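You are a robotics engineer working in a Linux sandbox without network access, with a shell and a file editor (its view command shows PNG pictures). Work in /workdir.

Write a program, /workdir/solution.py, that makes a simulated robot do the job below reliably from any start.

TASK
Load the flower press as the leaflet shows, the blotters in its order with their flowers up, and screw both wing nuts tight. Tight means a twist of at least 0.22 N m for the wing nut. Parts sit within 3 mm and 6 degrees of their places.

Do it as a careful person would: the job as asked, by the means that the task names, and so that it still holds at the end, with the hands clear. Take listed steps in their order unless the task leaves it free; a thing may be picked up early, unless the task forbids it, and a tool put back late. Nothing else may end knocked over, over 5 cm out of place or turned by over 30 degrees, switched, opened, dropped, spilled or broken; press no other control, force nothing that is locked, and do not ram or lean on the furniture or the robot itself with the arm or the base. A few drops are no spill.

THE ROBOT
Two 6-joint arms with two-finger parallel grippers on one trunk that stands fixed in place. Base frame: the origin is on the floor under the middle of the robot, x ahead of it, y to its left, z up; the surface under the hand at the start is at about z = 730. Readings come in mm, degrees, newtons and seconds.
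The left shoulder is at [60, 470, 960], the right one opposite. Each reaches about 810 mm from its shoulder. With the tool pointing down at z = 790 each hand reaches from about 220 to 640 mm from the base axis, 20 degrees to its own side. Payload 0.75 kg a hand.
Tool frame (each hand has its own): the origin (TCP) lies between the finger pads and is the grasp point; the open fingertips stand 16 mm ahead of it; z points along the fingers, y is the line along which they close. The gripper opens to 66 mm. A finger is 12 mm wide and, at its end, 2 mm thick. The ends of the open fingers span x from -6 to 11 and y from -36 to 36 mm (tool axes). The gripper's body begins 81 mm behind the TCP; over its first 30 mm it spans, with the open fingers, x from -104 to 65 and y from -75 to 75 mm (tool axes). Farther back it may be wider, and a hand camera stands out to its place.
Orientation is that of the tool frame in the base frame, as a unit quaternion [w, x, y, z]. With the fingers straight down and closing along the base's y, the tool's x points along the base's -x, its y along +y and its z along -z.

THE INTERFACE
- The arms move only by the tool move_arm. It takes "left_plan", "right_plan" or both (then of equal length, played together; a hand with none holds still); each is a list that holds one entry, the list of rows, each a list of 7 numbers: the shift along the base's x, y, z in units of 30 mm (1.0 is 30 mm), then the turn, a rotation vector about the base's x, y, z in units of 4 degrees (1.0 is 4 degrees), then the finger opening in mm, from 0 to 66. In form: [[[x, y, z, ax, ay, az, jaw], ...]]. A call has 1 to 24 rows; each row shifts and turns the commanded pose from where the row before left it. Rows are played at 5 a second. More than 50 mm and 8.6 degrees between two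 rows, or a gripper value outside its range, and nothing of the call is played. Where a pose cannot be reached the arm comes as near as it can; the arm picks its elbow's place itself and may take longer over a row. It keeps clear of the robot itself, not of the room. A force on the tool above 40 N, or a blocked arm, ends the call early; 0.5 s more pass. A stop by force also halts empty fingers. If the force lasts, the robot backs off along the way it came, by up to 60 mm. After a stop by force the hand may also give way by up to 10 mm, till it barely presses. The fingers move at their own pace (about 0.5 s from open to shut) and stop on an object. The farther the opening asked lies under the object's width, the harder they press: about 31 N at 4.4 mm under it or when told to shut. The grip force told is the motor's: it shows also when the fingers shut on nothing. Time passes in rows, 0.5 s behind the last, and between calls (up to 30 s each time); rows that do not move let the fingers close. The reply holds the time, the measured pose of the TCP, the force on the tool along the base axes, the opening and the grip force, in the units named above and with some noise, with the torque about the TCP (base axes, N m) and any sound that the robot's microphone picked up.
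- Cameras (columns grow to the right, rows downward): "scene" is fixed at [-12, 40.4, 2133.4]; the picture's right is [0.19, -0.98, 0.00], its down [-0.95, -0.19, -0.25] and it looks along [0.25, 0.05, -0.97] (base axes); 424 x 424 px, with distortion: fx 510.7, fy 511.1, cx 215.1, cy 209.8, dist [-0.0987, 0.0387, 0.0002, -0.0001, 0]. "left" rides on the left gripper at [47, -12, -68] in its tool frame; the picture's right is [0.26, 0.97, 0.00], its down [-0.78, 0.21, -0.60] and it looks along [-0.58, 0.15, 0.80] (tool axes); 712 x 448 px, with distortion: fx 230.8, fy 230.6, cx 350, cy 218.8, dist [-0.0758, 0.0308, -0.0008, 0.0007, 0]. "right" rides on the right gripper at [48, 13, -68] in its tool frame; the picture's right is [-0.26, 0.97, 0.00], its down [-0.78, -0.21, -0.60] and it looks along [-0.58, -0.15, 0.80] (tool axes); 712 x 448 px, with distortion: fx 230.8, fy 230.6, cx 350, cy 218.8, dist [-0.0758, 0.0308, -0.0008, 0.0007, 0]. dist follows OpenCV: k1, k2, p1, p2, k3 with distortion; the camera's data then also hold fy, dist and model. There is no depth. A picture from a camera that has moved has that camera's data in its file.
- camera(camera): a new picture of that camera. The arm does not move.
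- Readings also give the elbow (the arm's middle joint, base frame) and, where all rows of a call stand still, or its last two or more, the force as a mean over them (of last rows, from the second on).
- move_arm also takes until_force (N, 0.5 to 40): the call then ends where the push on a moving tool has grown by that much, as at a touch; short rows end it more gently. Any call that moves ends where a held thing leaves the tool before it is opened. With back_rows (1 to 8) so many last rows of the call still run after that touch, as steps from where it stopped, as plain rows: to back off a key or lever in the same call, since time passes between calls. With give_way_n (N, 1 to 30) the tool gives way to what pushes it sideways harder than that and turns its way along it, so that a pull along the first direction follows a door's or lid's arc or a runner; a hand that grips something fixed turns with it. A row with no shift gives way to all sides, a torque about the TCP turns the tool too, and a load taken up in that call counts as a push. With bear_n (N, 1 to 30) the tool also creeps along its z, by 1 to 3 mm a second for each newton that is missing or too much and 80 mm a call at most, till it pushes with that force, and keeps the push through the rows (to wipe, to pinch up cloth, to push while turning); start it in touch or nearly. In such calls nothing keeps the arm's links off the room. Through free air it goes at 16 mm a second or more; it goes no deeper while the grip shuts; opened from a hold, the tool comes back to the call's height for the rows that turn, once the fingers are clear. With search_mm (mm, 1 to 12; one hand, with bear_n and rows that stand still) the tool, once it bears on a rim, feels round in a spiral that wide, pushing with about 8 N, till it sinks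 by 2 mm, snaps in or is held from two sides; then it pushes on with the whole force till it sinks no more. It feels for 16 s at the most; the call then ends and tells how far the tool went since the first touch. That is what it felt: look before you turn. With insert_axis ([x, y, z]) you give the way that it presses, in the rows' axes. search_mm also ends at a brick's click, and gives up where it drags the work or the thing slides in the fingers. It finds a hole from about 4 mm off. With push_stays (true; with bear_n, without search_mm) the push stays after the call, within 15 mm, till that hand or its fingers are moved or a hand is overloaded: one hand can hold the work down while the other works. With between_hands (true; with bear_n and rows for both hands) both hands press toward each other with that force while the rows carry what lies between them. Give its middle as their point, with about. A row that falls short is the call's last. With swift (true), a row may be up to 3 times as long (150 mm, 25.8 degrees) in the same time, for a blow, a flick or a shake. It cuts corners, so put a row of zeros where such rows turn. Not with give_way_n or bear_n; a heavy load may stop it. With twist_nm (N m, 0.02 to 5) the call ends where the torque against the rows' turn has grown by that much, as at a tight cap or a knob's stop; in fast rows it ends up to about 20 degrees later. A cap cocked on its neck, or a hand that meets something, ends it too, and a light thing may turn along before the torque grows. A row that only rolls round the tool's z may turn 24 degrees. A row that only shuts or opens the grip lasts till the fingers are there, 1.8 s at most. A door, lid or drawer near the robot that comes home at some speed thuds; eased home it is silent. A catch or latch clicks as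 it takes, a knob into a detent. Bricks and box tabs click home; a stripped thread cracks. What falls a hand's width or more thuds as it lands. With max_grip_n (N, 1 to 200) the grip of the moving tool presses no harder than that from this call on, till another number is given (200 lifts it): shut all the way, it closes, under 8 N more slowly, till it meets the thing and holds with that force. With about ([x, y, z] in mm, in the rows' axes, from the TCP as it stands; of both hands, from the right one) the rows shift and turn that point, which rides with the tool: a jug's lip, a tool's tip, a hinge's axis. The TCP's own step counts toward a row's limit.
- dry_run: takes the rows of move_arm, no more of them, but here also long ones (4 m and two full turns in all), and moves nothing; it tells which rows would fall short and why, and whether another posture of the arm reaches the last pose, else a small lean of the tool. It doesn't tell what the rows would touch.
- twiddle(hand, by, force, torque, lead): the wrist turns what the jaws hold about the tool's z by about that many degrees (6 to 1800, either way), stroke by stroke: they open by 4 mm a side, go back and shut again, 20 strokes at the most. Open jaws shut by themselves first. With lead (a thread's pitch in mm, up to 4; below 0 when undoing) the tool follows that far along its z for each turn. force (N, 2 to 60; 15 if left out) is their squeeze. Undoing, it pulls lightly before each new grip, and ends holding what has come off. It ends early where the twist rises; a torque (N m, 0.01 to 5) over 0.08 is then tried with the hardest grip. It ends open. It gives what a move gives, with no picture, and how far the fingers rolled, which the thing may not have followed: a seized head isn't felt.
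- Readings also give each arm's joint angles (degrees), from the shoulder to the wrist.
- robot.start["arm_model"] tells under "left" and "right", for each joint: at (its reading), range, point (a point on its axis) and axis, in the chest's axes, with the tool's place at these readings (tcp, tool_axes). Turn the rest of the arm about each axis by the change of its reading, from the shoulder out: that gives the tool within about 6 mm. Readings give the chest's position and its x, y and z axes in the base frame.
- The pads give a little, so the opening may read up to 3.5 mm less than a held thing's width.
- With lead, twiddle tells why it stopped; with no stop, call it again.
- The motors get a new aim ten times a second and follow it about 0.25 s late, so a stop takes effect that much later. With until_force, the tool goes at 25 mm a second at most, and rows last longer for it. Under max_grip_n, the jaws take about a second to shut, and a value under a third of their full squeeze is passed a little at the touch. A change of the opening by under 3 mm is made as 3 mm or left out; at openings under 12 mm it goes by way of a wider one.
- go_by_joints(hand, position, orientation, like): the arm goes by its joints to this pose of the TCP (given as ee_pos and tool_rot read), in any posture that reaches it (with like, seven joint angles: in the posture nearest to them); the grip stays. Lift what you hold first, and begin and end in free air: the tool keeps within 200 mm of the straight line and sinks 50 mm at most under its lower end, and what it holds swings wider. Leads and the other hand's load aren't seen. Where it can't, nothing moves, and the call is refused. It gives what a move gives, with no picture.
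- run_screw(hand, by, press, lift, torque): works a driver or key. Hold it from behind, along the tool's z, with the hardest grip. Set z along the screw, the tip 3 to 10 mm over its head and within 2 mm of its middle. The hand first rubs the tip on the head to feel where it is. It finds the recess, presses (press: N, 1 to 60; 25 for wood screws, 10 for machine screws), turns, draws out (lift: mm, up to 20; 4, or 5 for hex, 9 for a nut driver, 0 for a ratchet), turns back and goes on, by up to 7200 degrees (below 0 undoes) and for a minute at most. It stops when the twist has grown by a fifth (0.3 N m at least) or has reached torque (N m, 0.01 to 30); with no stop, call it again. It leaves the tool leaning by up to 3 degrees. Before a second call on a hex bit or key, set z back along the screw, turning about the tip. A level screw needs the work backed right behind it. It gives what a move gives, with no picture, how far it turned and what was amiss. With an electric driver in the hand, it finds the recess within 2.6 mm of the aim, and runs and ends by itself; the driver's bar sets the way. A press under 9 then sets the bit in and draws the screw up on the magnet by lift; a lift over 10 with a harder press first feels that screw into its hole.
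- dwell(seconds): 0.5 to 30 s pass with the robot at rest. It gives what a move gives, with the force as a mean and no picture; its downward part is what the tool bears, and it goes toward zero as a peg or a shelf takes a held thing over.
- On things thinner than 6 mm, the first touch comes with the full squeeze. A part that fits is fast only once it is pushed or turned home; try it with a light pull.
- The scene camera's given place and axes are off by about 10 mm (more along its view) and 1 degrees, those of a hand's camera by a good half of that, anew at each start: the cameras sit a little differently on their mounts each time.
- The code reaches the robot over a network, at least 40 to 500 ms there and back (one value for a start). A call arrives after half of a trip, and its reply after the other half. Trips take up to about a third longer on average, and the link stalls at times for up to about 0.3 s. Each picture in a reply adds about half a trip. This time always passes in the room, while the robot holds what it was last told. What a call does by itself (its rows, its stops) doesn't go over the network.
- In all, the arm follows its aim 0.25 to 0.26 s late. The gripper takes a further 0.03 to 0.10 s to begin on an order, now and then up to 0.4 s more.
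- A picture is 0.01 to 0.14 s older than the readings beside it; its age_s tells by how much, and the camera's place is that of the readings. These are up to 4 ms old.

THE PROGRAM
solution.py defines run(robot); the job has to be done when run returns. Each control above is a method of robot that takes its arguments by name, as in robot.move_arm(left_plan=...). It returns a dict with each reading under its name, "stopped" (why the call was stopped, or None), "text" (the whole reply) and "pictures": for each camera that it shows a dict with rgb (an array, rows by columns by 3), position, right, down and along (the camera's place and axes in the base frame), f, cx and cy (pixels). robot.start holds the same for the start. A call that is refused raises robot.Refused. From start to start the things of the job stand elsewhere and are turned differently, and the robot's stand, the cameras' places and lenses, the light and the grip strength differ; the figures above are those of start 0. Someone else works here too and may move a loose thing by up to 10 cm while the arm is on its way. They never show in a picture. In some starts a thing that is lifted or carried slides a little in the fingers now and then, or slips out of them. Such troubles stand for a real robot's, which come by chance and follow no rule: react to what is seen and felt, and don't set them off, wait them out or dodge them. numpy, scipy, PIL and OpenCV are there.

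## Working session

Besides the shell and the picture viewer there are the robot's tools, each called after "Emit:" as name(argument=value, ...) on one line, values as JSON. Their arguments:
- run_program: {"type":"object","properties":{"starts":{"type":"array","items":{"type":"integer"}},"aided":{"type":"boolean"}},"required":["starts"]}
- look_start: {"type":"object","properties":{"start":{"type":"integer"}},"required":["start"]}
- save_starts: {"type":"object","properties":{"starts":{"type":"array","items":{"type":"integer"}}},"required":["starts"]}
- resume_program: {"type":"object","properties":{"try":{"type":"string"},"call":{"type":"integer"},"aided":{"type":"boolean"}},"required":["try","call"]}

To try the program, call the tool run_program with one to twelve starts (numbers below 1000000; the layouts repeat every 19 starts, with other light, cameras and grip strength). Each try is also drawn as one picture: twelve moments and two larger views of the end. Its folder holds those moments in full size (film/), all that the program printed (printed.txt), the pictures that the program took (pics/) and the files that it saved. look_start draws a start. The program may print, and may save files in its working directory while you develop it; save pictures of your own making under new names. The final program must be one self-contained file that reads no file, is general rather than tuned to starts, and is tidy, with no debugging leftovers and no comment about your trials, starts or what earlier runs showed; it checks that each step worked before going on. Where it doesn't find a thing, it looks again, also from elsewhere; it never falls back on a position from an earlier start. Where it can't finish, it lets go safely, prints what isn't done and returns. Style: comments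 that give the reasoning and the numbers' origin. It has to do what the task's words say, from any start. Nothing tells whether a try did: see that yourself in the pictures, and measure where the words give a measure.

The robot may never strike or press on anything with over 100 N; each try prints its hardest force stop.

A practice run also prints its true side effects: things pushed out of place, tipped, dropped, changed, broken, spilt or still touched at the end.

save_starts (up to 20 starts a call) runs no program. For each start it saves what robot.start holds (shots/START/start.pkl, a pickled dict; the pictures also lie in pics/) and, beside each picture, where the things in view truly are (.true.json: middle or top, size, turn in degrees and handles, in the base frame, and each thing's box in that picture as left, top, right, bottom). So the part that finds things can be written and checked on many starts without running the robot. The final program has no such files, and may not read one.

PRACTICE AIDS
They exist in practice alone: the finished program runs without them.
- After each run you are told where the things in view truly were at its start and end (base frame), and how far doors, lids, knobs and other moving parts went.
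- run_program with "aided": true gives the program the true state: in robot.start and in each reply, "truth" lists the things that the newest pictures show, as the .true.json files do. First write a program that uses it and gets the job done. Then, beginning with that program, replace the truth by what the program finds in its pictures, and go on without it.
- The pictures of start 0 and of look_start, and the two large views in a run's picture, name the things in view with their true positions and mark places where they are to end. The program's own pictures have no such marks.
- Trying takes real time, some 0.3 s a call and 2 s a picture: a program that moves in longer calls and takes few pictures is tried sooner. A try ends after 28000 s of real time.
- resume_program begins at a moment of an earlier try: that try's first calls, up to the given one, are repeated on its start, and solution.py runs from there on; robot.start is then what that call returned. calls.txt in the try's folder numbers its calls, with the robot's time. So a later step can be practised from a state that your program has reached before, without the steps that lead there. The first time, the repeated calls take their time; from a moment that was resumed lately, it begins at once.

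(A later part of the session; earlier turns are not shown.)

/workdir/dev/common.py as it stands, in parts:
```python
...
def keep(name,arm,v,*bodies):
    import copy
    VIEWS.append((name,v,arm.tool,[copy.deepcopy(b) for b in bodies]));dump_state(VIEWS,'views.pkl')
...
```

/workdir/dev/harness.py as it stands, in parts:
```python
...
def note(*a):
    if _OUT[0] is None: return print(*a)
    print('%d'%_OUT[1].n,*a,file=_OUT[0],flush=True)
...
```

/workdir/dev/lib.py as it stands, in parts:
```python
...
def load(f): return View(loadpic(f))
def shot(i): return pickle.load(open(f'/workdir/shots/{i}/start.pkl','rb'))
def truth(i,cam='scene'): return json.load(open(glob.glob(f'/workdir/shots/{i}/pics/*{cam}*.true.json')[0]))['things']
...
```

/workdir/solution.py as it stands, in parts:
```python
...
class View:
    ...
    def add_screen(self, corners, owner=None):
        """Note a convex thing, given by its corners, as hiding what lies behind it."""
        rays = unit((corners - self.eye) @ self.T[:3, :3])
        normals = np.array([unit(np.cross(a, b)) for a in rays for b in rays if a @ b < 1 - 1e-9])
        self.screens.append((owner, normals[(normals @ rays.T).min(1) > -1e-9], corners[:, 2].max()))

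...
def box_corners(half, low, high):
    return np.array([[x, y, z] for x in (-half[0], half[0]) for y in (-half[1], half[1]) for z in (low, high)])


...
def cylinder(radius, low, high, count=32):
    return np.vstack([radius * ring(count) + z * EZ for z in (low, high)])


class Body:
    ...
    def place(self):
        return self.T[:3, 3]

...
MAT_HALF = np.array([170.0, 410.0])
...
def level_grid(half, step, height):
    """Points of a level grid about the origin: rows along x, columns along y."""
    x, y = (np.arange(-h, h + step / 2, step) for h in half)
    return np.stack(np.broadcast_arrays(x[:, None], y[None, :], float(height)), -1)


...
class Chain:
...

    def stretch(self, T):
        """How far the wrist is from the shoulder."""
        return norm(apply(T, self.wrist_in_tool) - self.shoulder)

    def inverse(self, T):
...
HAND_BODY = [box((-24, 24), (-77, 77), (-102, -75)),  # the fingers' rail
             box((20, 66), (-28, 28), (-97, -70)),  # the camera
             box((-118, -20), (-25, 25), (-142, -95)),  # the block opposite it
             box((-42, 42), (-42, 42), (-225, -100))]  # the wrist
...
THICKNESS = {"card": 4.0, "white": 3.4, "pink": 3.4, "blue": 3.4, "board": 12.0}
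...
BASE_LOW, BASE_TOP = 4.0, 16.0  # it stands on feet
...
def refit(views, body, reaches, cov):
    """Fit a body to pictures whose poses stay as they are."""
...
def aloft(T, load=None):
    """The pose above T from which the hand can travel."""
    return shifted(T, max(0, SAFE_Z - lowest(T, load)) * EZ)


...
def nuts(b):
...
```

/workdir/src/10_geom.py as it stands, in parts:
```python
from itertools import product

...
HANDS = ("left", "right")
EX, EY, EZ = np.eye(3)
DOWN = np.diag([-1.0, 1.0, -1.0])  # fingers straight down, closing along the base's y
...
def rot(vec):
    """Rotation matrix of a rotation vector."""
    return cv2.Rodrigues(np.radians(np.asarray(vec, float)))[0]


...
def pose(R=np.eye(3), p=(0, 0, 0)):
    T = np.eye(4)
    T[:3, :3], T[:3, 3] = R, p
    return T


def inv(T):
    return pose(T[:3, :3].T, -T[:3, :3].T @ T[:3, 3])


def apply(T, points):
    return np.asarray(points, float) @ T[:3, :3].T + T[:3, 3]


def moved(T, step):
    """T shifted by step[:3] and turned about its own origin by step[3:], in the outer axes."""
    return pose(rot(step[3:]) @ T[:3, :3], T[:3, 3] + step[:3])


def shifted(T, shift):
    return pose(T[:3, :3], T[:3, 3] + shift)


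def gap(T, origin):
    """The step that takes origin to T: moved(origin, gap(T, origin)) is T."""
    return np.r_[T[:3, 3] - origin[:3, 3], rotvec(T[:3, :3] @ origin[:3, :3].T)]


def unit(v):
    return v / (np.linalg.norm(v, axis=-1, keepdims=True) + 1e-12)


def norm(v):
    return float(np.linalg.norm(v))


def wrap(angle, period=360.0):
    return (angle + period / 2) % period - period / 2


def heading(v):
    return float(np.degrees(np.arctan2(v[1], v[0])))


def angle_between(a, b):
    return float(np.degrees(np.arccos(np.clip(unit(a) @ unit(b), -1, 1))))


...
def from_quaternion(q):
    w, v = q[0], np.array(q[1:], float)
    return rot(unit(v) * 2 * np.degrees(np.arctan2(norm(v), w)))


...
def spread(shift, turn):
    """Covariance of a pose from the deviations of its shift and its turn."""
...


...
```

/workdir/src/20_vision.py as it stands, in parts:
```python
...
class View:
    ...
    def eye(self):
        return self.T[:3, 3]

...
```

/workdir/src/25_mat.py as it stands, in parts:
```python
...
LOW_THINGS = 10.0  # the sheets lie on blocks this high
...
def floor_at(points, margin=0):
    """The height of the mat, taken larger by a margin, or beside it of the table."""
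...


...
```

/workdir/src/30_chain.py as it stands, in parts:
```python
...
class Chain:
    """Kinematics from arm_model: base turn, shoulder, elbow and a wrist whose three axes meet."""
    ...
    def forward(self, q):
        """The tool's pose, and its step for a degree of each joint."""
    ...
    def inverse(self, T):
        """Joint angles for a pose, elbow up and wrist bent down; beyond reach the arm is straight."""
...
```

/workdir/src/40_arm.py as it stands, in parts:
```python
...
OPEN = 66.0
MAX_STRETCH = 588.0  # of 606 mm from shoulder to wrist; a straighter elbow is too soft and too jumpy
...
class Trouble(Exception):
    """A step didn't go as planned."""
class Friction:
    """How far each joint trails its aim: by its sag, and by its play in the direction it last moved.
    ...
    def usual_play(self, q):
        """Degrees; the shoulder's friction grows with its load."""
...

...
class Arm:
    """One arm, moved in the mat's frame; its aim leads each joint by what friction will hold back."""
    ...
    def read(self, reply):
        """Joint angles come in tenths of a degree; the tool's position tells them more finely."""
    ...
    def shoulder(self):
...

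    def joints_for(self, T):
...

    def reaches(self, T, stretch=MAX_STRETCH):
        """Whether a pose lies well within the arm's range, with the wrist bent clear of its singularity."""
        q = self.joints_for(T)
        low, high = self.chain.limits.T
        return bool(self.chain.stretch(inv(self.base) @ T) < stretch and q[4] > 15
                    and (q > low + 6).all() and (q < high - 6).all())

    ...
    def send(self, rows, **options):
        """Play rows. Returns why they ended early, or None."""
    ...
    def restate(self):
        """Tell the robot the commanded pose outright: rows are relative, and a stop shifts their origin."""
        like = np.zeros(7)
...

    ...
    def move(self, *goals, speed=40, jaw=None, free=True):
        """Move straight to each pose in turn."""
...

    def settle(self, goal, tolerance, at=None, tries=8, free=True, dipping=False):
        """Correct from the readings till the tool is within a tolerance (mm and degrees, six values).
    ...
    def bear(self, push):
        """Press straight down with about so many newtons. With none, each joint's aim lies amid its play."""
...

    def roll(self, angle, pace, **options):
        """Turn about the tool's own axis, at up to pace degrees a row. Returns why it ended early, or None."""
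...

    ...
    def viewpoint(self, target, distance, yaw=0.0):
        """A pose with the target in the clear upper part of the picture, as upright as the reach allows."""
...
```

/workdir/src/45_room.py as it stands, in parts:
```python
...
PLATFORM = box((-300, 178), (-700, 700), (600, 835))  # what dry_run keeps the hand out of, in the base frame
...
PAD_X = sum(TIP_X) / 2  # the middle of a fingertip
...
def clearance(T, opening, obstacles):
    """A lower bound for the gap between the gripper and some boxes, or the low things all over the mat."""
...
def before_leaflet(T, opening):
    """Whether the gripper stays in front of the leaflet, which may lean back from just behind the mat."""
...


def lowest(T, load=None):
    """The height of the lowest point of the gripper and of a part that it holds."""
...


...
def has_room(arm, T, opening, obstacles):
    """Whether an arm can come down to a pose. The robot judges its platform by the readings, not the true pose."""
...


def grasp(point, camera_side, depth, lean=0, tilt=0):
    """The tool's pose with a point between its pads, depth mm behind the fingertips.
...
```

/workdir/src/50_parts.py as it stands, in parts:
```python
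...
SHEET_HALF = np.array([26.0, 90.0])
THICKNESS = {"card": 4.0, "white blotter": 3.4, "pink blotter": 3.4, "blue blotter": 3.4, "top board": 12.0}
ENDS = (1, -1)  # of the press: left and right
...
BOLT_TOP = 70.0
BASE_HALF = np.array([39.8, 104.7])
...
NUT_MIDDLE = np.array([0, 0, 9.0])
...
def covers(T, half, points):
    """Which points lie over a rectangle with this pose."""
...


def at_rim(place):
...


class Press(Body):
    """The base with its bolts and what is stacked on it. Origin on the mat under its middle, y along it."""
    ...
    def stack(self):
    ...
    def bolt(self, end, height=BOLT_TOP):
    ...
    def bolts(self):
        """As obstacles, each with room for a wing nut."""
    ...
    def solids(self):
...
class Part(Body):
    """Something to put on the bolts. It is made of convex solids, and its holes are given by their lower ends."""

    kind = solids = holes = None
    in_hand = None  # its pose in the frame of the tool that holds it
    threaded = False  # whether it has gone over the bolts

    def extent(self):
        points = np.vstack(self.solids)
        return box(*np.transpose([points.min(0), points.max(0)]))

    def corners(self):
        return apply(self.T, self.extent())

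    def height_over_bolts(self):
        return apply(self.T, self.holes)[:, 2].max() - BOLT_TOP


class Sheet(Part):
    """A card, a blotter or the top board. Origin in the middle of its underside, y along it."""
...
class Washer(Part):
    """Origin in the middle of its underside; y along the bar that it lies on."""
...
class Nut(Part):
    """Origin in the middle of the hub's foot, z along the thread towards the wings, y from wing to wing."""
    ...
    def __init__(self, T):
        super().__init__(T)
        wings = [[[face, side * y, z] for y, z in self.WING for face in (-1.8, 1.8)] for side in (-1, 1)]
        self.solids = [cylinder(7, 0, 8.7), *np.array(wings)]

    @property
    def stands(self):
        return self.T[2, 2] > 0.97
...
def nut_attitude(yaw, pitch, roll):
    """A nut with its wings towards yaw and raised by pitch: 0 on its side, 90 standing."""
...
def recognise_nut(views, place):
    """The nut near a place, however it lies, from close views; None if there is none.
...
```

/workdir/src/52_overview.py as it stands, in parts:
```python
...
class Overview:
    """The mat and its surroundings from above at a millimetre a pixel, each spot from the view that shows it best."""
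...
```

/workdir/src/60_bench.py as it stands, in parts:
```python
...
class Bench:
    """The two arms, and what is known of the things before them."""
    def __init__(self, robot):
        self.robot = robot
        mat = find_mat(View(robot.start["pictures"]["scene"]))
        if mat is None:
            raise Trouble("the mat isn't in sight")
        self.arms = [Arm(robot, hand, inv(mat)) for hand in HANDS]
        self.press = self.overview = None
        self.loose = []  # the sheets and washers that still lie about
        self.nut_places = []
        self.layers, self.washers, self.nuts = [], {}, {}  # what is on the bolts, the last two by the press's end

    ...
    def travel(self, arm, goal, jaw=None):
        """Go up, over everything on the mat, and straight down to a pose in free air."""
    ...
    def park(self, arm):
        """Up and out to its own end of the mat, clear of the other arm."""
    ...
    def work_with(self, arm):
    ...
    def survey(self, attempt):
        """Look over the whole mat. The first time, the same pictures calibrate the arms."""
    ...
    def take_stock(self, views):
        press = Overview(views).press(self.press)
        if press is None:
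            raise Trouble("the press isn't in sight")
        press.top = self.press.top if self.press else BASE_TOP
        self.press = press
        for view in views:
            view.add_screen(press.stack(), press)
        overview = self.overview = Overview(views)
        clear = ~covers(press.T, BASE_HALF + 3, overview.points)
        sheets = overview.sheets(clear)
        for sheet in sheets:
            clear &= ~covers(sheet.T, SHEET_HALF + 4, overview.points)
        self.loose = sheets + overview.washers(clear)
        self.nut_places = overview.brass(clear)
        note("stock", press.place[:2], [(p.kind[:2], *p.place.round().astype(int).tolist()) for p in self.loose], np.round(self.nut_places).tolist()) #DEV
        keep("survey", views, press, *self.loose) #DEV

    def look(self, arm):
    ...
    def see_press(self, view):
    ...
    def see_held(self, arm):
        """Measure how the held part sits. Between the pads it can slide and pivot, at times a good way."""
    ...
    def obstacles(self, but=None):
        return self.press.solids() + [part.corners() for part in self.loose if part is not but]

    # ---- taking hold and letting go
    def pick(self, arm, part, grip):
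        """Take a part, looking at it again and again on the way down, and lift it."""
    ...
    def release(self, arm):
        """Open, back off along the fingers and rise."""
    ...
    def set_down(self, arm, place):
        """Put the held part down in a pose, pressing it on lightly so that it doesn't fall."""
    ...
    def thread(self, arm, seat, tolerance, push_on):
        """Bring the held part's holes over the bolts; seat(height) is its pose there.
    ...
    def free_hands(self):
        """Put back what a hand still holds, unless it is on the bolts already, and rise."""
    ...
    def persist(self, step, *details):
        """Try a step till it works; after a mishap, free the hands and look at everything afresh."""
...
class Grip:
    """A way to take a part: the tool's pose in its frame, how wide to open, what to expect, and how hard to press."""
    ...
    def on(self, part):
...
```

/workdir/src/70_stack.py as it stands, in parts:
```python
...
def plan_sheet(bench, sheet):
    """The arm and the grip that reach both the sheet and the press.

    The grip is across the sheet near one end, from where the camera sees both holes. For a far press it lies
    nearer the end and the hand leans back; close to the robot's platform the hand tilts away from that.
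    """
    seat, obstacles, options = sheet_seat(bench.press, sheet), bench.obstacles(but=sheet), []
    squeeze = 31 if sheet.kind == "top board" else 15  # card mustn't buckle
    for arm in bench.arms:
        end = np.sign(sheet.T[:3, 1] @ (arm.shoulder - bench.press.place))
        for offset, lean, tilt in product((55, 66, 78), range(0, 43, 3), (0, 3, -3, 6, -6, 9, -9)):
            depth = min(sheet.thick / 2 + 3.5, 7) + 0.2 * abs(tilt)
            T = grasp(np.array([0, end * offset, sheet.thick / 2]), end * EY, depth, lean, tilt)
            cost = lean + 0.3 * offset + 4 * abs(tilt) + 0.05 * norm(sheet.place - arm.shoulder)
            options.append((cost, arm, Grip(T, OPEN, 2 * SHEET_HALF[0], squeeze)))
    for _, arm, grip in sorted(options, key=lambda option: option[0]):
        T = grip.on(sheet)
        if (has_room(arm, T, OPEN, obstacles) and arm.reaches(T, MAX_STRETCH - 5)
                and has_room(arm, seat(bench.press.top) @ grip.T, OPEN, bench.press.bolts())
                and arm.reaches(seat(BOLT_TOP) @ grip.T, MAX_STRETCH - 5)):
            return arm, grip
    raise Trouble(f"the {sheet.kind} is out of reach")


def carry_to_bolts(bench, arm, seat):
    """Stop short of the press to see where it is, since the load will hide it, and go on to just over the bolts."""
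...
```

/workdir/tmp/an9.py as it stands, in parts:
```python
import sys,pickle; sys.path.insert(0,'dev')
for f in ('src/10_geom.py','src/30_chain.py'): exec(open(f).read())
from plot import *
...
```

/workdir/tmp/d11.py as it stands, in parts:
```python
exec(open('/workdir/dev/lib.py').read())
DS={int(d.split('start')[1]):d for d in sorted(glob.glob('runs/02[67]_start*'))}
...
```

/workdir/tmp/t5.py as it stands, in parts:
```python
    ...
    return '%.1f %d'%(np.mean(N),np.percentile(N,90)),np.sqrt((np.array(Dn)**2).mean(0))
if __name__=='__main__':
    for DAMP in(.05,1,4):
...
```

```bash
cd /workdir && cat > src/72_nuts.py <<'EOF'
# ---------------------------------------------------------------- bringing a wing nut to its bolt
# A nut lies on its side, but has to be turned with the hand upright. So it is first stood up on a bare spot:
# a hand that leans one way as it takes it and the other way as it puts it down turns it by a right angle.

# Where a nut can be taken: a point, the line across it, its width there, and a price for a poorer hold.
NUT_HOLDS = [*((np.array([0, side * 11.0, 12.0]), rot(EX * -31 * side) @ EY, 9.5, 0) for side in (-1, 1)),  # a wing's edges
             (15 * EZ, EY, 35.2, 20),  # both wing tips
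             (5 * EZ, EX, 14.0, 10)]  # the hub


def screwing_arm(bench, end, press=None, stretch=MAX_STRETCH - 2):
    """The arm that can work upright over the bolt at this end, or None."""
    T = pose(DOWN, (press or bench.press).bolt(end, BOLT_TOP + 15))
    arm = min(bench.arms, key=lambda arm: arm.stretch(T))
    return arm if arm.stretch(T) < stretch else None


def nut_grips(nut):
    """Ways to take a nut as it lies, each with its price."""
    for (point, across, width, price), side, lean in product(NUT_HOLDS, (-1, 1), range(-45, 46, 5)):
        closing = side * nut.T[:3, :3] @ across
        slope = angle_between(closing, -EZ) - 90
        if abs(slope) < 33:  # the pads lie flat on it if the hand tilts with it; less tilt leaves more room
            for tilt in {round(slope), round(slope / 2), 0}:
                T = grasp(apply(nut.T, point), np.cross(EZ, closing), 4.5, lean, -tilt)
                grip = Grip(inv(nut.T) @ T, width + 10, width)
                lost = grip.on(nut)[2, 3] - T[2, 3]  # of the pads' depth, because the floor is in the way
                if lost < 4.5:
                    yield price + abs(slope - tilt) + 4 * lost + 0.1 * abs(lean), grip


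def upright_grip(bench, arm, nut, obstacles):
    """The grip on a standing nut's wing tips with the tool's axis along the thread, or None."""
    grips = [Grip(grasp(side * PAD_X * EX + 14 * EZ, side * EX, 7), 50, 35.2) for side in (-1, 1)]
    grips = [grip for grip in grips if has_room(arm, grip.on(nut), grip.opening, obstacles)]
    return min(grips, key=lambda grip: abs(arm.joints_for(grip.on(nut))[5]), default=None)


class NutMove:
    """Plans to move a nut to a bare spot, on its way to the bolt at one end."""

    def __init__(self, bench, nut, end):
        self.bench, self.nut, self.end = bench, nut, end
        self.obstacles = bench.obstacles(but=nut)
        spots = level_grid(MAT_HALF - 30, 35, 0).reshape(-1, 3)
        bare = bench.overview.at(bench.overview.elbow_room, spots) > 28
        bare &= ~covers(bench.press.T, BASE_HALF + 40, spots)
        self.spots = sorted(spots[bare], key=lambda spot: norm(spot - bench.press.bolt(end)))[:25]

    def places(self, arm, in_hand, attitudes):
        """(price, pose) for putting the held nut down in one of some (price, attitude), the cheapest first."""
        options = []
        for price, R in attitudes:
            rest = pose(R, -(np.vstack(self.nut.solids) @ R[2]).min() * EZ)
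            tool = rest @ inv(in_hand)
            if apply(tool, np.vstack(HAND_BODY))[:, 2].min() > LOW_THINGS + 6:
                for rank, spot in enumerate(self.spots):
                    # The wrist is most at ease with the fingers pointing away from the shoulder.
                    easy = heading(spot - arm.shoulder) - heading(tool[:3, 2])
                    options += [(price + 0.1 * abs(turn) + 0.3 * rank, easy + turn, spot, rest)
                                for turn in range(-180, 180, 30)]
        for price, yaw, spot, rest in sorted(options, key=lambda option: option[0]):
            T = pose(rot(EZ * yaw), spot) @ rest
            tool = T @ inv(in_hand)
            if (arm.stretch(tool) < MAX_STRETCH - 10 and has_room(arm, tool, 20, self.obstacles)
                    and arm.joints_for(tool)[4] > 25):
                yield price, T

    def standing(self, arm, in_hand):
        """Stood up where the bolt's arm can take it. Let go leaning by up to 20 degrees, which keeps the hand
        higher, it still comes to stand: it topples only beyond 40."""
        axis = unit(np.cross(EZ, in_hand[2, :3]))
        for price, T in self.places(arm, in_hand, [(lean, rot(axis * lean)) for lean in (0, 5, 10, 15, 20)]):
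            stood = Nut(pose(rot(EZ * heading(T[:3, 0])), T[:3, 3] * [1, 1, 0]))
            if upright_grip(self.bench, screwing_arm(self.bench, self.end), stood, self.obstacles):
                return price, T
        return None

    def lying(self, arm, in_hand):
        """Lying as it does, but where and turned so that it can be stood up from there."""
        for price, T in islice(self.places(arm, in_hand, [(0, self.nut.T[:3, :3])]), 0, 60, 3):
            plan = NutMove(self.bench, Nut(T), self.end).plan(NutMove.standing)
            if plan and plan[0] < 30:
                return price, T
        return None

    def plan(self, goal, enough=0):
        """The cheapest (price, arm, grip) for which a goal, one of the two above, can be reached; or None."""
        options = [(price + 0.02 * norm(self.nut.place - arm.shoulder), arm, grip)
                   for price, grip in nut_grips(self.nut) for arm in self.bench.arms]
        best = None
        for price, arm, grip in sorted(options, key=lambda option: option[0]):
            if best and price + enough > best[0]:
                break
            T = grip.on(self.nut)
            if arm.stretch(T) < MAX_STRETCH - 3 and has_room(arm, T, grip.opening, self.obstacles):
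                found = goal(self, arm, inv(T) @ self.nut.T)
                if found and (best is None or price + found[0] < best[0]):
                    best = price + found[0], arm, grip
        return best

    def carry_out(self):
        """Stand the nut up, or else bring it to where that can be done. Returns where it is now."""
        for goal, enough in ((NutMove.standing, 0), (NutMove.lying, 100)):
            plan = self.plan(goal, enough)
            if plan:
                price, arm, grip = plan
                note("move nut", goal.__name__, arm.hand, "%.0f" % price, grip.width, "lean %.0f" % angle_between(grip.on(self.nut)[:3, 2], -EZ)) #DEV
                self.bench.pick(arm, self.nut, grip)
                self.nut.T = self.nut.origin
                found = goal(self, arm, self.nut.in_hand)  # it never sits in the fingers quite as planned
                if found is None:
                    raise Trouble("the wing nut sits askew in the fingers")
                note("  to", "%.0f" % found[0], found[1][:3, 3], found[1][2, :3], arm.joints_for(found[1] @ inv(self.nut.in_hand))) #DEV
                self.bench.set_down(arm, found[1])
                return apply(found[1], NUT_MIDDLE)
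        raise Trouble("the wing nut is out of reach")


def look_for_nut(bench, place):
    """Look at a place from close by and from two sides. Returns the nut there, or None."""
    arm = min(bench.arms, key=lambda arm: norm(place - arm.shoulder))
    bench.work_with(arm)
    views = []
    for distance, yaw in ((165, 0), (150, -70 * arm.side)):
        T = arm.viewpoint(place, distance, yaw)
        if T is not None and arm.reaches(aloft(T), MAX_STRETCH + 10):
            bench.travel(arm, aloft(T), OPEN)
            views.append(bench.look(arm))
    nut = recognise_nut(views, place)
    note("  nut?", place.round(), nut and (nut.place, nut.T[2, :3], "%.2f" % nut.share)) #DEV
    keep("nut", views, *([nut] if nut else [])) #DEV
    return nut


def fetch_nut(bench):
    """Find a nut and take it upright by its wing tips. Returns the arm, and the end whose bolt it is for."""
    nut = None
    while nut is None:
        if not bench.nut_places:
            raise Trouble("no wing nut is in sight")
        nut = look_for_nut(bench, bench.nut_places.pop(0))
    end = min((end for end in ENDS if end not in bench.nuts), key=lambda end: norm(nut.place - bench.press.bolt(end)))
    arm = screwing_arm(bench, end)
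    for _ in range(5):
        grip = nut.stands and upright_grip(bench, arm, nut, bench.obstacles(but=nut))
        if grip:
            bench.pick(arm, nut, grip)
            return arm, end
        nut = look_for_nut(bench, NutMove(bench, nut, end).carry_out())
        if nut is None:
            raise Trouble("the wing nut isn't where it was put")
    raise Trouble("the wing nut won't stand")


def start_nut(bench, count):
    """Set a nut on a free bolt, so that there are count of them, and give it a first turn."""
    if len(bench.nuts) >= count:
        return
    bring_within_reach(bench)
    arm, end = fetch_nut(bench)
    nut, press = arm.held, bench.press

    def wrist_at(yaw):
        return arm.joints_for(pose(rot(EZ * yaw), press.bolt(end)) @ inv(nut.in_hand))[5]

    def seat(height):
        return pose(rot(EZ * yaw), press.bolt(end, height))

    def turn_on(angle):
        arm.bear(2)
        arm.roll(angle, 16)

    yaw = min(range(0, 360, 5), key=lambda yaw: abs(wrist_at(yaw) - 160))  # the wrist wound all the way back
    try:
        carry_to_bolts(bench, arm, seat)
        # The bolt's first 6 mm are plain: the nut slides down them as it begins to turn.
        bench.thread(arm, seat, (0.45, 0.45, 3, 1, 1, 5), lambda: turn_on(80))
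        turn_on(arm.q[5] + 160)
        bench.see_held(arm)
        note("  started", nut.place - press.bolt(end)) #DEV
    finally:
        if nut.threaded:
            bench.nuts[end] = nut
    arm.bear(0)
    bench.release(arm)


EOF
cat > src/74_press.py <<'EOF'
# ---------------------------------------------------------------- sliding the press
# Where the press stands far off, no arm reaches one of its bolts upright. It is then drawn nearer by its
# top board, whose holes take the bolts along, and slid back in the end.

def sweep_is_bare(bench, goal):
    """Whether the base meets nothing on its way to a pose."""
    press, overview = bench.press, bench.overview
    outline = level_grid(BASE_HALF + 6, 4, 0).reshape(-1, 3)
    points = np.vstack([apply(moved(press.T, share * gap(goal, press.T)), outline) for share in (0.25, 0.5, 0.75, 1)])
    points = points[~covers(press.T, BASE_HALF + 9, points)]
    return (overview.at(overview.elbow_room, points) > 0).all()


def slide_press(bench, goal):
    board, options = bench.layers[-1], []
    for arm, side, offset, lean in product(bench.arms, (-1, 1), (0, 25), range(0, 41, 4)):
        T = grasp(np.array([0, side * offset, bench.press.top - 3]), side * EY, 5, lean)  # in the press's frame
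        options.append((lean + 0.3 * offset + 0.1 * arm.stretch(bench.press.T @ T), arm, T))
    for _, arm, grip in sorted(options, key=lambda option: option[0]):
        if all(has_room(arm, T @ grip, OPEN, Press(T).bolts()) and arm.stretch(T @ grip) < MAX_STRETCH - 8
               for T in (bench.press.T, goal)):
            break
    else:
        raise Trouble("the press is out of reach")
    note("slide", arm.hand, grip[:3, 3], gap(goal, bench.press.T)) #DEV
    press = bench.press
    bench.work_with(arm)
    bench.travel(arm, aloft(shifted(press.T @ grip, -60 * press.T[:3, 0])), OPEN)
    arm.restate()
    bench.see_press(bench.look(arm))
    bench.travel(arm, shifted(press.T @ grip, 15 * EZ))
    bench.look(arm)
    arm.move(press.T @ grip, speed=12)
    arm.settle(press.T @ grip, (1.5, 3, 1.5, 1.5, 1.5, 1.5))
    arm.grip(0, 31)
    if abs(arm.opening - 2 * SHEET_HALF[0]) > 5:
        raise Trouble(f"the fingers missed the {board.kind}")
    grip = inv(press.T) @ arm.tool
    for _ in range(2):  # the drag holds the soft arm back by some millimetres, which the second move makes up
        arm.move(goal @ grip, speed=8, free=False)
    arm.bear(0)
    press.T = arm.tool @ inv(grip)
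    press.T = pose(rot(EZ * heading(press.T[:3, 0])), press.place * [1, 1, 0])
    arm.grip(OPEN)
    bench.travel(arm, aloft(shifted(arm.tool, -60 * press.T[:3, 0])))
    bench.see_press(bench.look(arm))


def bring_within_reach(bench):
    """Slide the press, if need be and by as little as will do, till both bolts can be worked upright."""
    if all(screwing_arm(bench, end) for end in ENDS):
        return
    steps = product(range(-70, 1, 7), range(-70, 71, 7), range(-28, 29, 4))
    for x, y, turn in sorted(steps, key=lambda step: norm(step[:2]) + 0.9 * abs(step[2])):
        goal = moved(bench.press.T, np.array([x, y, 0, 0, 0, turn], float))
        if all(screwing_arm(bench, end, Press(goal), MAX_STRETCH - 12) for end in ENDS) and sweep_is_bare(bench, goal):
            bench.press_home = bench.press.T if bench.press_home is None else bench.press_home
            slide_press(bench, goal)
            bench.survey(0)
            if all(screwing_arm(bench, end) for end in ENDS):
                return
            break
    raise Trouble("a bolt is out of reach")


def slide_back(bench):
    if bench.press_home is not None:
        slide_press(bench, bench.press_home)
        if norm(bench.press.place - bench.press_home[:3, 3]) > 15:
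            raise Trouble("the press isn't back in its place")


EOF
cat > src/76_screw.py <<'EOF'
# ---------------------------------------------------------------- screwing a nut down
# The fingers take the hub and lie against the wings, so they can't slip round; the wrist turns half a
# turn, opens and goes back. The thread has a pitch of 1 mm.

# The twist is read from the motors, with about 0.05 N m of friction in it; the job asks for 0.22 N m.
TIGHT = 0.33  # N m, over what a free nut reads
SNUG = 0.12
WRIST_END = -165.0  # of its range of 175 degrees


def see_on_bolt(bench, arm, end):
    """Fit the nut on its bolt, starting from the turn that it should have."""
    nut, view = bench.nuts[end], bench.look(arm)
    bench.see_press(view)
    yaw, height, fits = heading(nut.T[:3, 0]), nut.place[2], []
    for turn in (0, *(sign * step for step in range(10, 91, 10) for sign in (1, -1))):
        nut.T = pose(rot(EZ * (yaw + turn)), bench.press.bolt(end, height))
        refit([view], nut, (6, 3, 2), spread([1.5, 1.5, 0.7], [0.5, 0.5, 8]))
        fits.append((nut.share, nut.T))
        if nut.share > 0.7:
            break
    share, nut.T = max(fits, key=lambda found: found[0])
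    note("  on bolt", nut.place - bench.press.bolt(end, bench.press.top + Washer.THICK), "%.0f %.2f" % (heading(nut.T[:3, 0]), share), len(fits)) #DEV
    if share < 0.4:
        keep("on bolt", [view], nut) #DEV
        raise Trouble("the wing nut isn't on its bolt")


def hub_pose(arm, nut):
    """The tool over the hub, turned 22 degrees on so that its pads already touch the wings; the wrist wound back."""
    grip = grasp(np.array([PAD_X, 0, 4]), EX, 0)
    poses = [pose(rot(EZ * (heading(nut.T[:3, 0]) + turn)), nut.place) @ grip for turn in (68, 248)]
    return min(poses, key=lambda T: abs(arm.joints_for(T)[5] - 78))


def twist(arm):
    """The twist on the tool, as a mean over a moment's rest."""
    arm.send([[0, 0, 0, 0, 0, 0, arm.jaw]] * 4)
    return float(arm.reply[f"{arm.hand}_ft_torque"][2])


def tighten_in_steps(bench, arm, end, wanted):
    """Turn on by 6 degrees, or 0.07 N m, at a time. Returns the highest twist reached, over that of a free nut.

    The hand bears down meanwhile: the press on its own would turn along on the mat at 0.15 N m.
    """
    nut, reached = bench.nuts[end], 0.0
    arm.bear(8)
    for step in range(25):
        if reached >= wanted or arm.q[5] < WRIST_END or (step > 4 and reached < SNUG / 2):
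            break
        arm.roll(6, 2)
        reached = max(reached, twist(arm) - np.median(nut.free_twists))
        note("    step %.0f %.2f" % (arm.q[5], arm.reply[f"{arm.hand}_ft_torque"][2]), arm.reply[f"{arm.hand}_contact_force"]) #DEV
    return reached


def screw_down(bench, end, wanted):
    """Turn the nut at this end till it resists with the wanted twist."""
    arm, nut = screwing_arm(bench, end, stretch=MAX_STRETCH + 8), bench.nuts[end]
    if arm is None:
        raise Trouble("a bolt is out of reach")
    bench.work_with(arm)
    bench.travel(arm, aloft(hub_pose(arm, nut)), 50)
    arm.restate()
    see_on_bolt(bench, arm, end)
    arm.move(shifted(hub_pose(arm, nut), 25 * EZ))
    see_on_bolt(bench, arm, end)
    arm.move(hub_pose(arm, nut), speed=10)
    for _ in range(24):
        see_on_bolt(bench, arm, end)
        arm.settle(hub_pose(arm, nut), (1.2, 1.5, 2, 1.5, 1.5, 6))
        arm.grip(0, 31)
        if not 9 < arm.opening < 18:
            raise Trouble("the fingers missed the wing nut's hub")
        in_hand, wound = inv(arm.tool) @ nut.T, arm.q[5]
        near = nut.place[2] < bench.press.top + Washer.THICK + 1.5
        if not nut.seated:
            arm.bear(8 if near else 2)
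            nut.seated = bool(arm.roll(min(180, wound - WRIST_END), 8 if near else 16, twist_nm=SNUG))
            if not nut.seated and not near:
                nut.free_twists.append(twist(arm))
            note("  stroke", "%.0f" % (wound - arm.q[5]), nut.seated, arm.reply[f"{arm.hand}_ft_torque"][2], arm.reply[f"{arm.hand}_contact_force"]) #DEV
        reached = tighten_in_steps(bench, arm, end, wanted) if nut.seated else 0
        nut.seated = reached > SNUG / 2
        nut.T = arm.tool @ in_hand
        arm.bear(0)
        arm.grip(50)
        if reached >= wanted:
            see_on_bolt(bench, arm, end)
            bench.travel(arm, aloft(arm.tool))
            return
        arm.roll(arm.q[5] - arm.joints_for(hub_pose(arm, nut))[5], 22)
    raise Trouble("the wing nut doesn't get tight")


EOF
cat > src/90_run.py <<'EOF'
# ---------------------------------------------------------------- the job

def plan_steps(blotters):
    """The leaflet's steps: (what it gets done, function, its details)."""
    kinds = [kind for blotter in blotters for kind in ("card", blotter)] + ["card", "top board"]
    steps = [(f"laying layer {level + 1}, the {kind}", load_sheet, kind, level) for level, kind in enumerate(kinds)]
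    steps += [(f"putting on the {side} washer", load_washer, end) for side, end in zip(HANDS, ENDS)]
    steps += [("looking for the wing nuts", Bench.survey, 0)]
    steps += [(f"setting on wing nut {count}", start_nut, count) for count in (1, 2)]
    # Both are run down before either is tightened, so that the top board stays level.
    steps += [(f"running the {side} nut down", screw_down, end, SNUG) for side, end in zip(HANDS, ENDS)]
    steps += [(f"tightening the {side} nut", screw_down, end, TIGHT) for side, end in zip(HANDS[::-1], ENDS[::-1])]
    return steps + [("sliding the press back", slide_back)]


def run(robot):
    to_do, bench = [("reading the leaflet and all that it shows",)], None
    try:
        bench = Bench(robot)
        to_do = plan_steps(bench.persist(read_order))
        while to_do:
            bench.persist(*to_do[0][1:])
            to_do.pop(0)
    except (Trouble, robot.Refused) as trouble:
        print(f"Stopped because {trouble}. Not done: {'; '.join(step[0] for step in to_do)}.")
    if bench:
        try:
            bench.free_hands()
            for arm in bench.arms:
                bench.park(arm)
        except (Trouble, robot.Refused) as trouble:
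            print(f"The hands may not be clear: {trouble}.")
EOF
python3 - <<'EOF'
p='src/10_geom.py';s=open(p).read()
s=s.replace("from itertools import product","from itertools import islice, product");open(p,'w').write(s)
p='src/40_arm.py';s=open(p).read()
s=s.replace('''    def reaches(self, T, stretch=MAX_STRETCH):''','''    def stretch(self, T):
        return self.chain.stretch(inv(self.base) @ T)

    def reaches(self, T, stretch=MAX_STRETCH):''')
s=s.replace('''        return bool(self.chain.stretch(inv(self.base) @ T) < stretch and q[4] > 15
                    and (q > low + 6).all() and (q < high - 6).all())''','''        return bool(self.stretch(T) < stretch and q[4] > 15 and (q > low + 6).all() and (q < high - 6).all())''')
open(p,'w').write(s)
p='src/50_parts.py';s=open(p).read()
s=s.replace('''        self.solids = [cylinder(7, 0, 8.7), *np.array(wings)]
''','''        self.solids = [cylinder(7, 0, 8.7), *np.array(wings)]
        self.seated = False  # on its washer
        self.free_twists = [0.05]  # N m, as read while it turned freely; the first is what friction usually shows
''')
s=s.replace('''    threaded = False''','''    origin = grip = None  # its pose before it was taken, and how it was taken
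    threaded = False''')
open(p,'w').write(s)
p='src/60_bench.py';s=open(p).read()
s=s.replace('''        return self.press.solids() + [part.corners() for part in self.loose if part is not but]
''','''        nuts = [place + box_corners((18, 18), -7, 13) for place in self.nut_places[:2 - len(self.nuts)]
                if but is None or norm((place - but.place)[:2]) > 20]
        return self.press.solids() + [part.corners() for part in self.loose if part is not but] + nuts
''')
s=s.replace('''        self.press = self.overview = None
''','''        self.press = self.overview = None
        self.press_home = None  # the press's pose before it was slid
''')
s=s.replace('''            view.add_screen(press.stack(), press)
''','''            for corners in [press.stack()] + (press.bolts() if self.nuts else []):
                view.add_screen(corners, press)
''')
open(p,'w').write(s)
EOF
cat > build.sh <<'EOF'
#!/bin/bash
# build.sh            : final solution.py (src without #DEV lines)
# build.sh dev files  : src + harness + dev files
cd /workdir
if [ $# -eq 0 ]; then cat src/*.py | grep -v '#DEV' > solution.py; else cat src/*.py dev/harness.py "$@" > solution.py; fi
python3 -m py_compile solution.py && wc -l solution.py
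EOF
./build.sh; python3 - <<'EOF'
import pickle
s=pickle.load(open('/workdir/shots/0/start.pkl','rb'));print(s.keys());print(s['arm_model']['left']['range'])
EOF
```

```text
2247 solution.py
dict_keys(['stopped', 'text', 'time', 'left_ee_pos', 'left_tool_rot', 'left_contact_force', 'left_ft_torque', 'left_opening', 'left_grip_force', 'left_joint angles', 'left_elbow', 'right_ee_pos', 'right_tool_rot', 'right_contact_force', 'right_ft_torque', 'right_opening', 'right_grip_force', 'right_joint angles', 'right_elbow', 'chest position', 'chest axes', 'pictures', 'arm_model'])
[[-175.0, 175.0], [-104.0, 70.0], [0.0, 0.0], [2.0, 178.0], [-175.0, 175.0], [-105.0, 126.0], [-175.0, 175.0]]
```

```bash
cd /workdir && cat > dev/mock.py <<'EOF'
"""Kinematic mock: tests planners and flow with perfect sight.  python3 dev/mock.py [-v] layouts..."""
exec(open('/workdir/dev/lib.py').read())
import copy,traceback
VERB='-v' in sys.argv;LOG=[]
def note(*a):
    LOG.append(' '.join(map(str,a)))
    if VERB: print(*a)
def keep(*a): pass
NUTFIT=pickle.load(open('/workdir/tmp/nuts.pkl','rb'))
class W: pass
class Stub:
    locked=True;dbg=(0,0,0)
    def add_screen(s,*a): pass
    def project(s,p): return p
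    def sample(s,p): return p
class Mock:
    class Refused(Exception): pass
    def __init__(s,L,seed):
        s.rng=r=np.random.default_rng(seed);s.start=shot(L);tr=truth(L);s.t=0;s.calls=0;s.pics=0;s.bad={}
        m=np.array([t for t in tr if 'craft' in t['name']][0]['centre'],float);m[2]=739;s.base=pose(np.eye(3),-m)
        s.A={}
        for h in HANDS:
            a=s.A[h]=W();a.ch=Chain(s.start,h);a.cmd=pose(DOWN,s.start[h+'_ee_pos']);a.q=a.ch.inverse(a.cmd);a.off=r.normal(0,1,6)*[1,1,1,2.5,1.5,1.5];a.open=66;a.held=None;a.tz=0
        s.press=Press(pose(np.eye(3),[20,0,0]));s.parts=[];s.top=BASE_TOP
        for t in tr:
            p=np.array(t['centre'])-m;k={'corrugated card':'card','press top board':'top board'}.get(t['name'],t['name'])
            if k in THICKNESS: s.parts.append(Sheet(k,pose(np.eye(3),[*p[:2],10])))
            elif k=='washer': s.parts.append(Washer(pose(np.eye(3),[*p[:2],8])))
            elif k=='wing nut':
                R=nut_attitude(t['yaw']-90,90 if t['tilt']<30 else 0,0 if t['tilt']<30 else r.choice([-16,0,16]))
                if at_rim(p):
                    for key,T in NUTFIT.items():
                        if key[0]%19==L and T is not None and norm((apply(T,NUT_MIDDLE)-p)[:2])<12: R=T[:3,:3]
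                n=Nut(pose(R,p-R@NUT_MIDDLE));c=apply(n.T,np.vstack(n.solids));n.T=shifted(n.T,-(c[:,2]-floor_at(c,-2)).min()*EZ);s.parts.append(n)
        assert len(s.parts)==12,len(s.parts)
        s.bars=[(np.array([x,y+d]),np.array([16,5])) for x in (-124.5,-41.5,41.5,124.5) for y in (-280,280) for d in (-45,45)]+[(np.array([-105,y]),np.array([5,17])) for y in (-115,115)]
    def tool(s,a): return s.base@a.ch.forward(a.q+a.off)[0]
    def reply(s,stopped=None):
        r={'stopped':stopped,'text':'','time':s.t};s.calls+=1
        for h,a in s.A.items():
            q=np.zeros(7);q[a.ch.used]=a.q;r.update({h+'_joint angles':q,h+'_ee_pos':a.ch.forward(a.q)[0][:3,3],h+'_opening':a.open,h+'_ft_torque':[0,0,a.tz+.05],h+'_contact_force':0})
        return r
    def flag(s,k,v):
        if v<0 and v<s.bad.get(k,(0,))[0]: s.bad[k]=(round(v,1),s.calls,LOG[-1][:30] if LOG else '')
    def go(s,a,h):
        aim=a.ch.inverse(a.cmd);s.flag('reach',604-a.ch.stretch(a.cmd));s.flag('joint',min((aim-a.ch.limits[:,0]).min(),(a.ch.limits[:,1]-aim).min()));s.flag('jump',40-abs(aim-a.q).max());s.flag('singular',aim[4]-5)
        play=Friction(a.ch).usual_play(aim);a.q=aim-np.clip(aim-a.q,-play,play);T=s.tool(a);P=s.press
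        s.flag('platform',clearance(a.cmd,a.open,[PLATFORM]));s.flag('leaflet',0 if before_leaflet(T,a.open) else -1)
        if T[2,3]<200:
            ob=[apply(P.T,box_corners(BASE_HALF,0,BASE_TOP-1))]+[P.bolt(e,0)+box_corners((2,2),0,70) for e in ENDS]+[apply(P.T,box_corners(SHEET_HALF-2,0,s.top-1))]
            s.flag('press',clearance(T,a.open,ob));s.flag('floor',lowest(T)-floor_at(T[:3,3],5)+12)
        o=s.A['left' if h=='right' else 'right'];s.flag('other',norm(s.tool(o)[:3,3]-T[:3,3])-230)
        p=a.held
        if p is P: P.T=T@a.ih;P.T=pose(rot(EZ*heading(P.T[:3,0])),P.place*[1,1,0]);s.follow()
        elif p is not None and hasattr(p,'end'):
            yaw=heading((T@a.ih)[:3,0]);p.deg+=wrap(heading(p.T[:3,0])-yaw);a.tz=max(0,p.deg-5.3*360)*.012
            p.T=pose(rot(EZ*yaw),P.bolt(p.end,max(59,64.3-p.deg/360)))
        elif p is not None:
            p.T=T@a.ih
            if isinstance(p,Nut):
                for e in ENDS:
                    if norm(p.place-P.bolt(e))<3 and p.place[2]<68.9: p.end=e;p.deg=0
    def follow(s):
        for p in s.parts:
            if hasattr(p,'end'): p.T=pose(p.T[:3,:3],s.press.bolt(p.end,p.place[2]))
    def jaw(s,a,j):
        T=s.tool(a)
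        if j>0:
            p=a.held;a.held=None;a.open=j;a.tz=0
            if p is None or p is s.press or hasattr(p,'end'): return
            if covers(s.press.T,BASE_HALF,p.place):
                s.flag('drop',14-(p.place[2]-s.top));s.parts.remove(p);s.top+=getattr(p,'thick',0)
            else:
                c=apply(p.T,np.vstack(p.solids));s.flag('drop',2-c[:,2].min())
                if isinstance(p,Nut) and p.T[2,2]>.85: p.T=pose(rot(EZ*heading(p.T[:3,0])),p.place*[1,1,0])
        elif a.held is None:
            near=[p for p in s.parts if (abs(apply(inv(p.T),T[:3,3]))<abs(p.extent()).max(0)+16).all()]
            if near: a.held=near[0];a.open=12.4 if hasattr(a.held,'end') else s.width
            elif covers(s.press.T,SHEET_HALF,T[:3,3]): a.held=s.press;a.open=52
            else: a.open=0;return
            a.ih=inv(T)@a.held.T
    def move_arm(s,left_plan=None,right_plan=None,twist_nm=None,**o):
        h='left' if left_plan else 'right';a=s.A[h];rows=(left_plan or right_plan)[0];assert 1<=len(rows)<=24;s.t+=.8;t0=a.tz
        for r in rows:
            st=np.r_[np.array(r[:3])*30,np.array(r[3:6])*4];s.t+=.2
            roll=norm(st[:3])<1e-9 and norm(np.cross(unit(st[3:]),a.cmd[:3,2]))<1e-3
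            assert norm(st[:3])<=50 and norm(st[3:])<=(24 if roll else 8.6) and 0<=r[6]<=66,st
            a.cmd=moved(a.cmd,st);s.go(a,h);s.jaw(a,r[6])
            if twist_nm and a.tz-t0>twist_nm: a.cmd=a.ch.forward(a.q)[0];return s.reply('torque')
        return s.reply()
    def go_by_joints(s,hand,position,orientation,like):
        a=s.A[hand];a.cmd=pose(from_quaternion(orientation),position);s.t+=1.1;return s.reply()
    def dry_run(s,**k): return {'text':''}
def _look(arm,picture=None):
    arm.robot.pics+=1;arm.robot.t+=.5
    if arm.held: arm.held.T=arm.tool@arm.held.in_hand
    return Stub()
Arm.look=_look;Arm.still_snapshot=lambda a:0
def _cal(arm,pictures):
    arm.base=arm.robot.base;arm.calibration.offsets=arm.robot.A[arm.hand].off;arm.calibrated=True;return []
Arm.calibrate=_cal
def fresh(p):
    n=Sheet(p.kind,p.T) if isinstance(p,Sheet) else type(p)(p.T);n.seen=n.expected=50;return n
def _stock(b,views):
    M=b.robot;top=b.press.top if b.press else BASE_TOP;b.press=Press(M.press.T);b.press.top=top
    b.loose=[fresh(p) for p in M.parts if not isinstance(p,Nut)];b.nut_places=[apply(p.T,NUT_MIDDLE) for p in M.parts if isinstance(p,Nut) and not hasattr(p,'end')]
    o=b.overview=Overview.__new__(Overview);o.points=G=level_grid(o.HALF,1,10);t=covers(M.press.T,BASE_HALF+3,G)
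    for c,h in M.bars: t|=(abs(G[...,:2]-c)<h).all(-1)
    for p in b.nut_places: t|=np.linalg.norm(G[...,:2]-p[:2],axis=-1)<17
    o.elbow_room=cv2.distanceTransform(np.uint8(~t&(abs(G[...,:2])<MAT_HALF-7).all(-1)),cv2.DIST_L2,5)
Bench.take_stock=_stock
def refit(views,body,reaches,cov):
    body.seen=0;body.expected=50
    c=[p for p in M.parts+[M.press] if type(p) is type(body) and norm(p.place-body.place)<12]
    if c: body.T=c[0].T;body.seen=50
    elif body.place[2]>50: body.seen=50
Nut.see=lambda s,v:refit(v,s,0,0)
def recognise_nut(views,place):
    assert len(views)==2,len(views)
    return next((fresh(p) for p in M.parts if isinstance(p,Nut) and norm(p.place-place)<30),None)
read_leaflet=lambda v:['white blotter','pink blotter','blue blotter']
def sheet_kind(f): return M.lastkind
sheet_kind.dbg=0
_pick=Bench.pick
def pick(b,arm,part,grip): M.width=grip.width;M.lastkind=part.kind;_pick(b,arm,part,grip)
Bench.pick=pick
if __name__=='__main__':
  for n in [int(a) for a in sys.argv[1:] if a.isdigit()]:
    M=Mock(n%19,n);LOG.clear();t0=time.time()
    try: run(M)
    except Exception: traceback.print_exc()
    nuts=[(round(p.deg-5.3*360)) for p in M.parts if hasattr(p,'end')]
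    print(n,'L%d'%(n%19),'left',len(M.parts),nuts,'sim %.0fs calls %d pics %d cpu %.0fs'%(M.t,M.calls,M.pics,time.time()-t0),M.bad,[l[:75] for l in LOG if l.startswith(('TROUBLE','move nut','slide'))],flush=True)
EOF
timeout 550 python3 dev/mock.py 1 11 2>&1 | tail -30
```

```text
TypeError: upright_grip() takes 3 positional arguments but 4 were given
1 L1 left 2 [] sim 443s calls 186 pics 121 cpu 15s {} []
Traceback (most recent call last):
  File "/workdir/dev/mock.py", line 130, in <module>
    try: run(M)
         ~~~^^^
  File "/workdir/src/90_run.py", line 22, in run
    bench.persist(*to_do[0][1:])
    ~~~~~~~~~~~~~^^^^^^^^^^^^^^^
  File "/workdir/src/60_bench.py", line 245, in persist
    return step(self, *details)
  File "/workdir/src/72_nuts.py", line 161, in start_nut
    arm, end = fetch_nut(bench)
               ~~~~~~~~~^^^^^^^
  File "/workdir/src/72_nuts.py", line 150, in fetch_nut
    nut = look_for_nut(bench, NutMove(bench, nut, end).carry_out())
                              ~~~~~~~~~~~~~~~~~~~~~~~~~~~~~~~~~~^^
  File "/workdir/src/72_nuts.py", line 105, in carry_out
    plan = self.plan(goal, enough)
  File "/workdir/src/72_nuts.py", line 97, in plan
    found = goal(self, arm, inv(T) @ self.nut.T)
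  File "/workdir/src/72_nuts.py", line 82, in lying
    plan = NutMove(self.bench, Nut(T), self.end).plan(NutMove.standing)
  File "/workdir/src/72_nuts.py", line 97, in plan
    found = goal(self, arm, inv(T) @ self.nut.T)
  File "/workdir/src/72_nuts.py", line 75, in standing
    if upright_grip(self.bench, screwing_arm(self.bench, self.end), stood, self.obstacles):
       ~~~~~~~~~~~~^^^^^^^^^^^^^^^^^^^^^^^^^^^^^^^^^^^^^^^^^^^^^^^^^^^^^^^^^^^^^^^^^^^^^^^
TypeError: upright_grip() takes 3 positional arguments but 4 were given
11 L11 left 2 [] sim 526s calls 232 pics 132 cpu 24s {'press': (np.float64(-8.0), 215, '  press [20.  0.] 0.0 50 50 Tr')} ['slide left [ 0.  21.9 62.7] [-28.  28.   0.   0.   0. -28.]']
```

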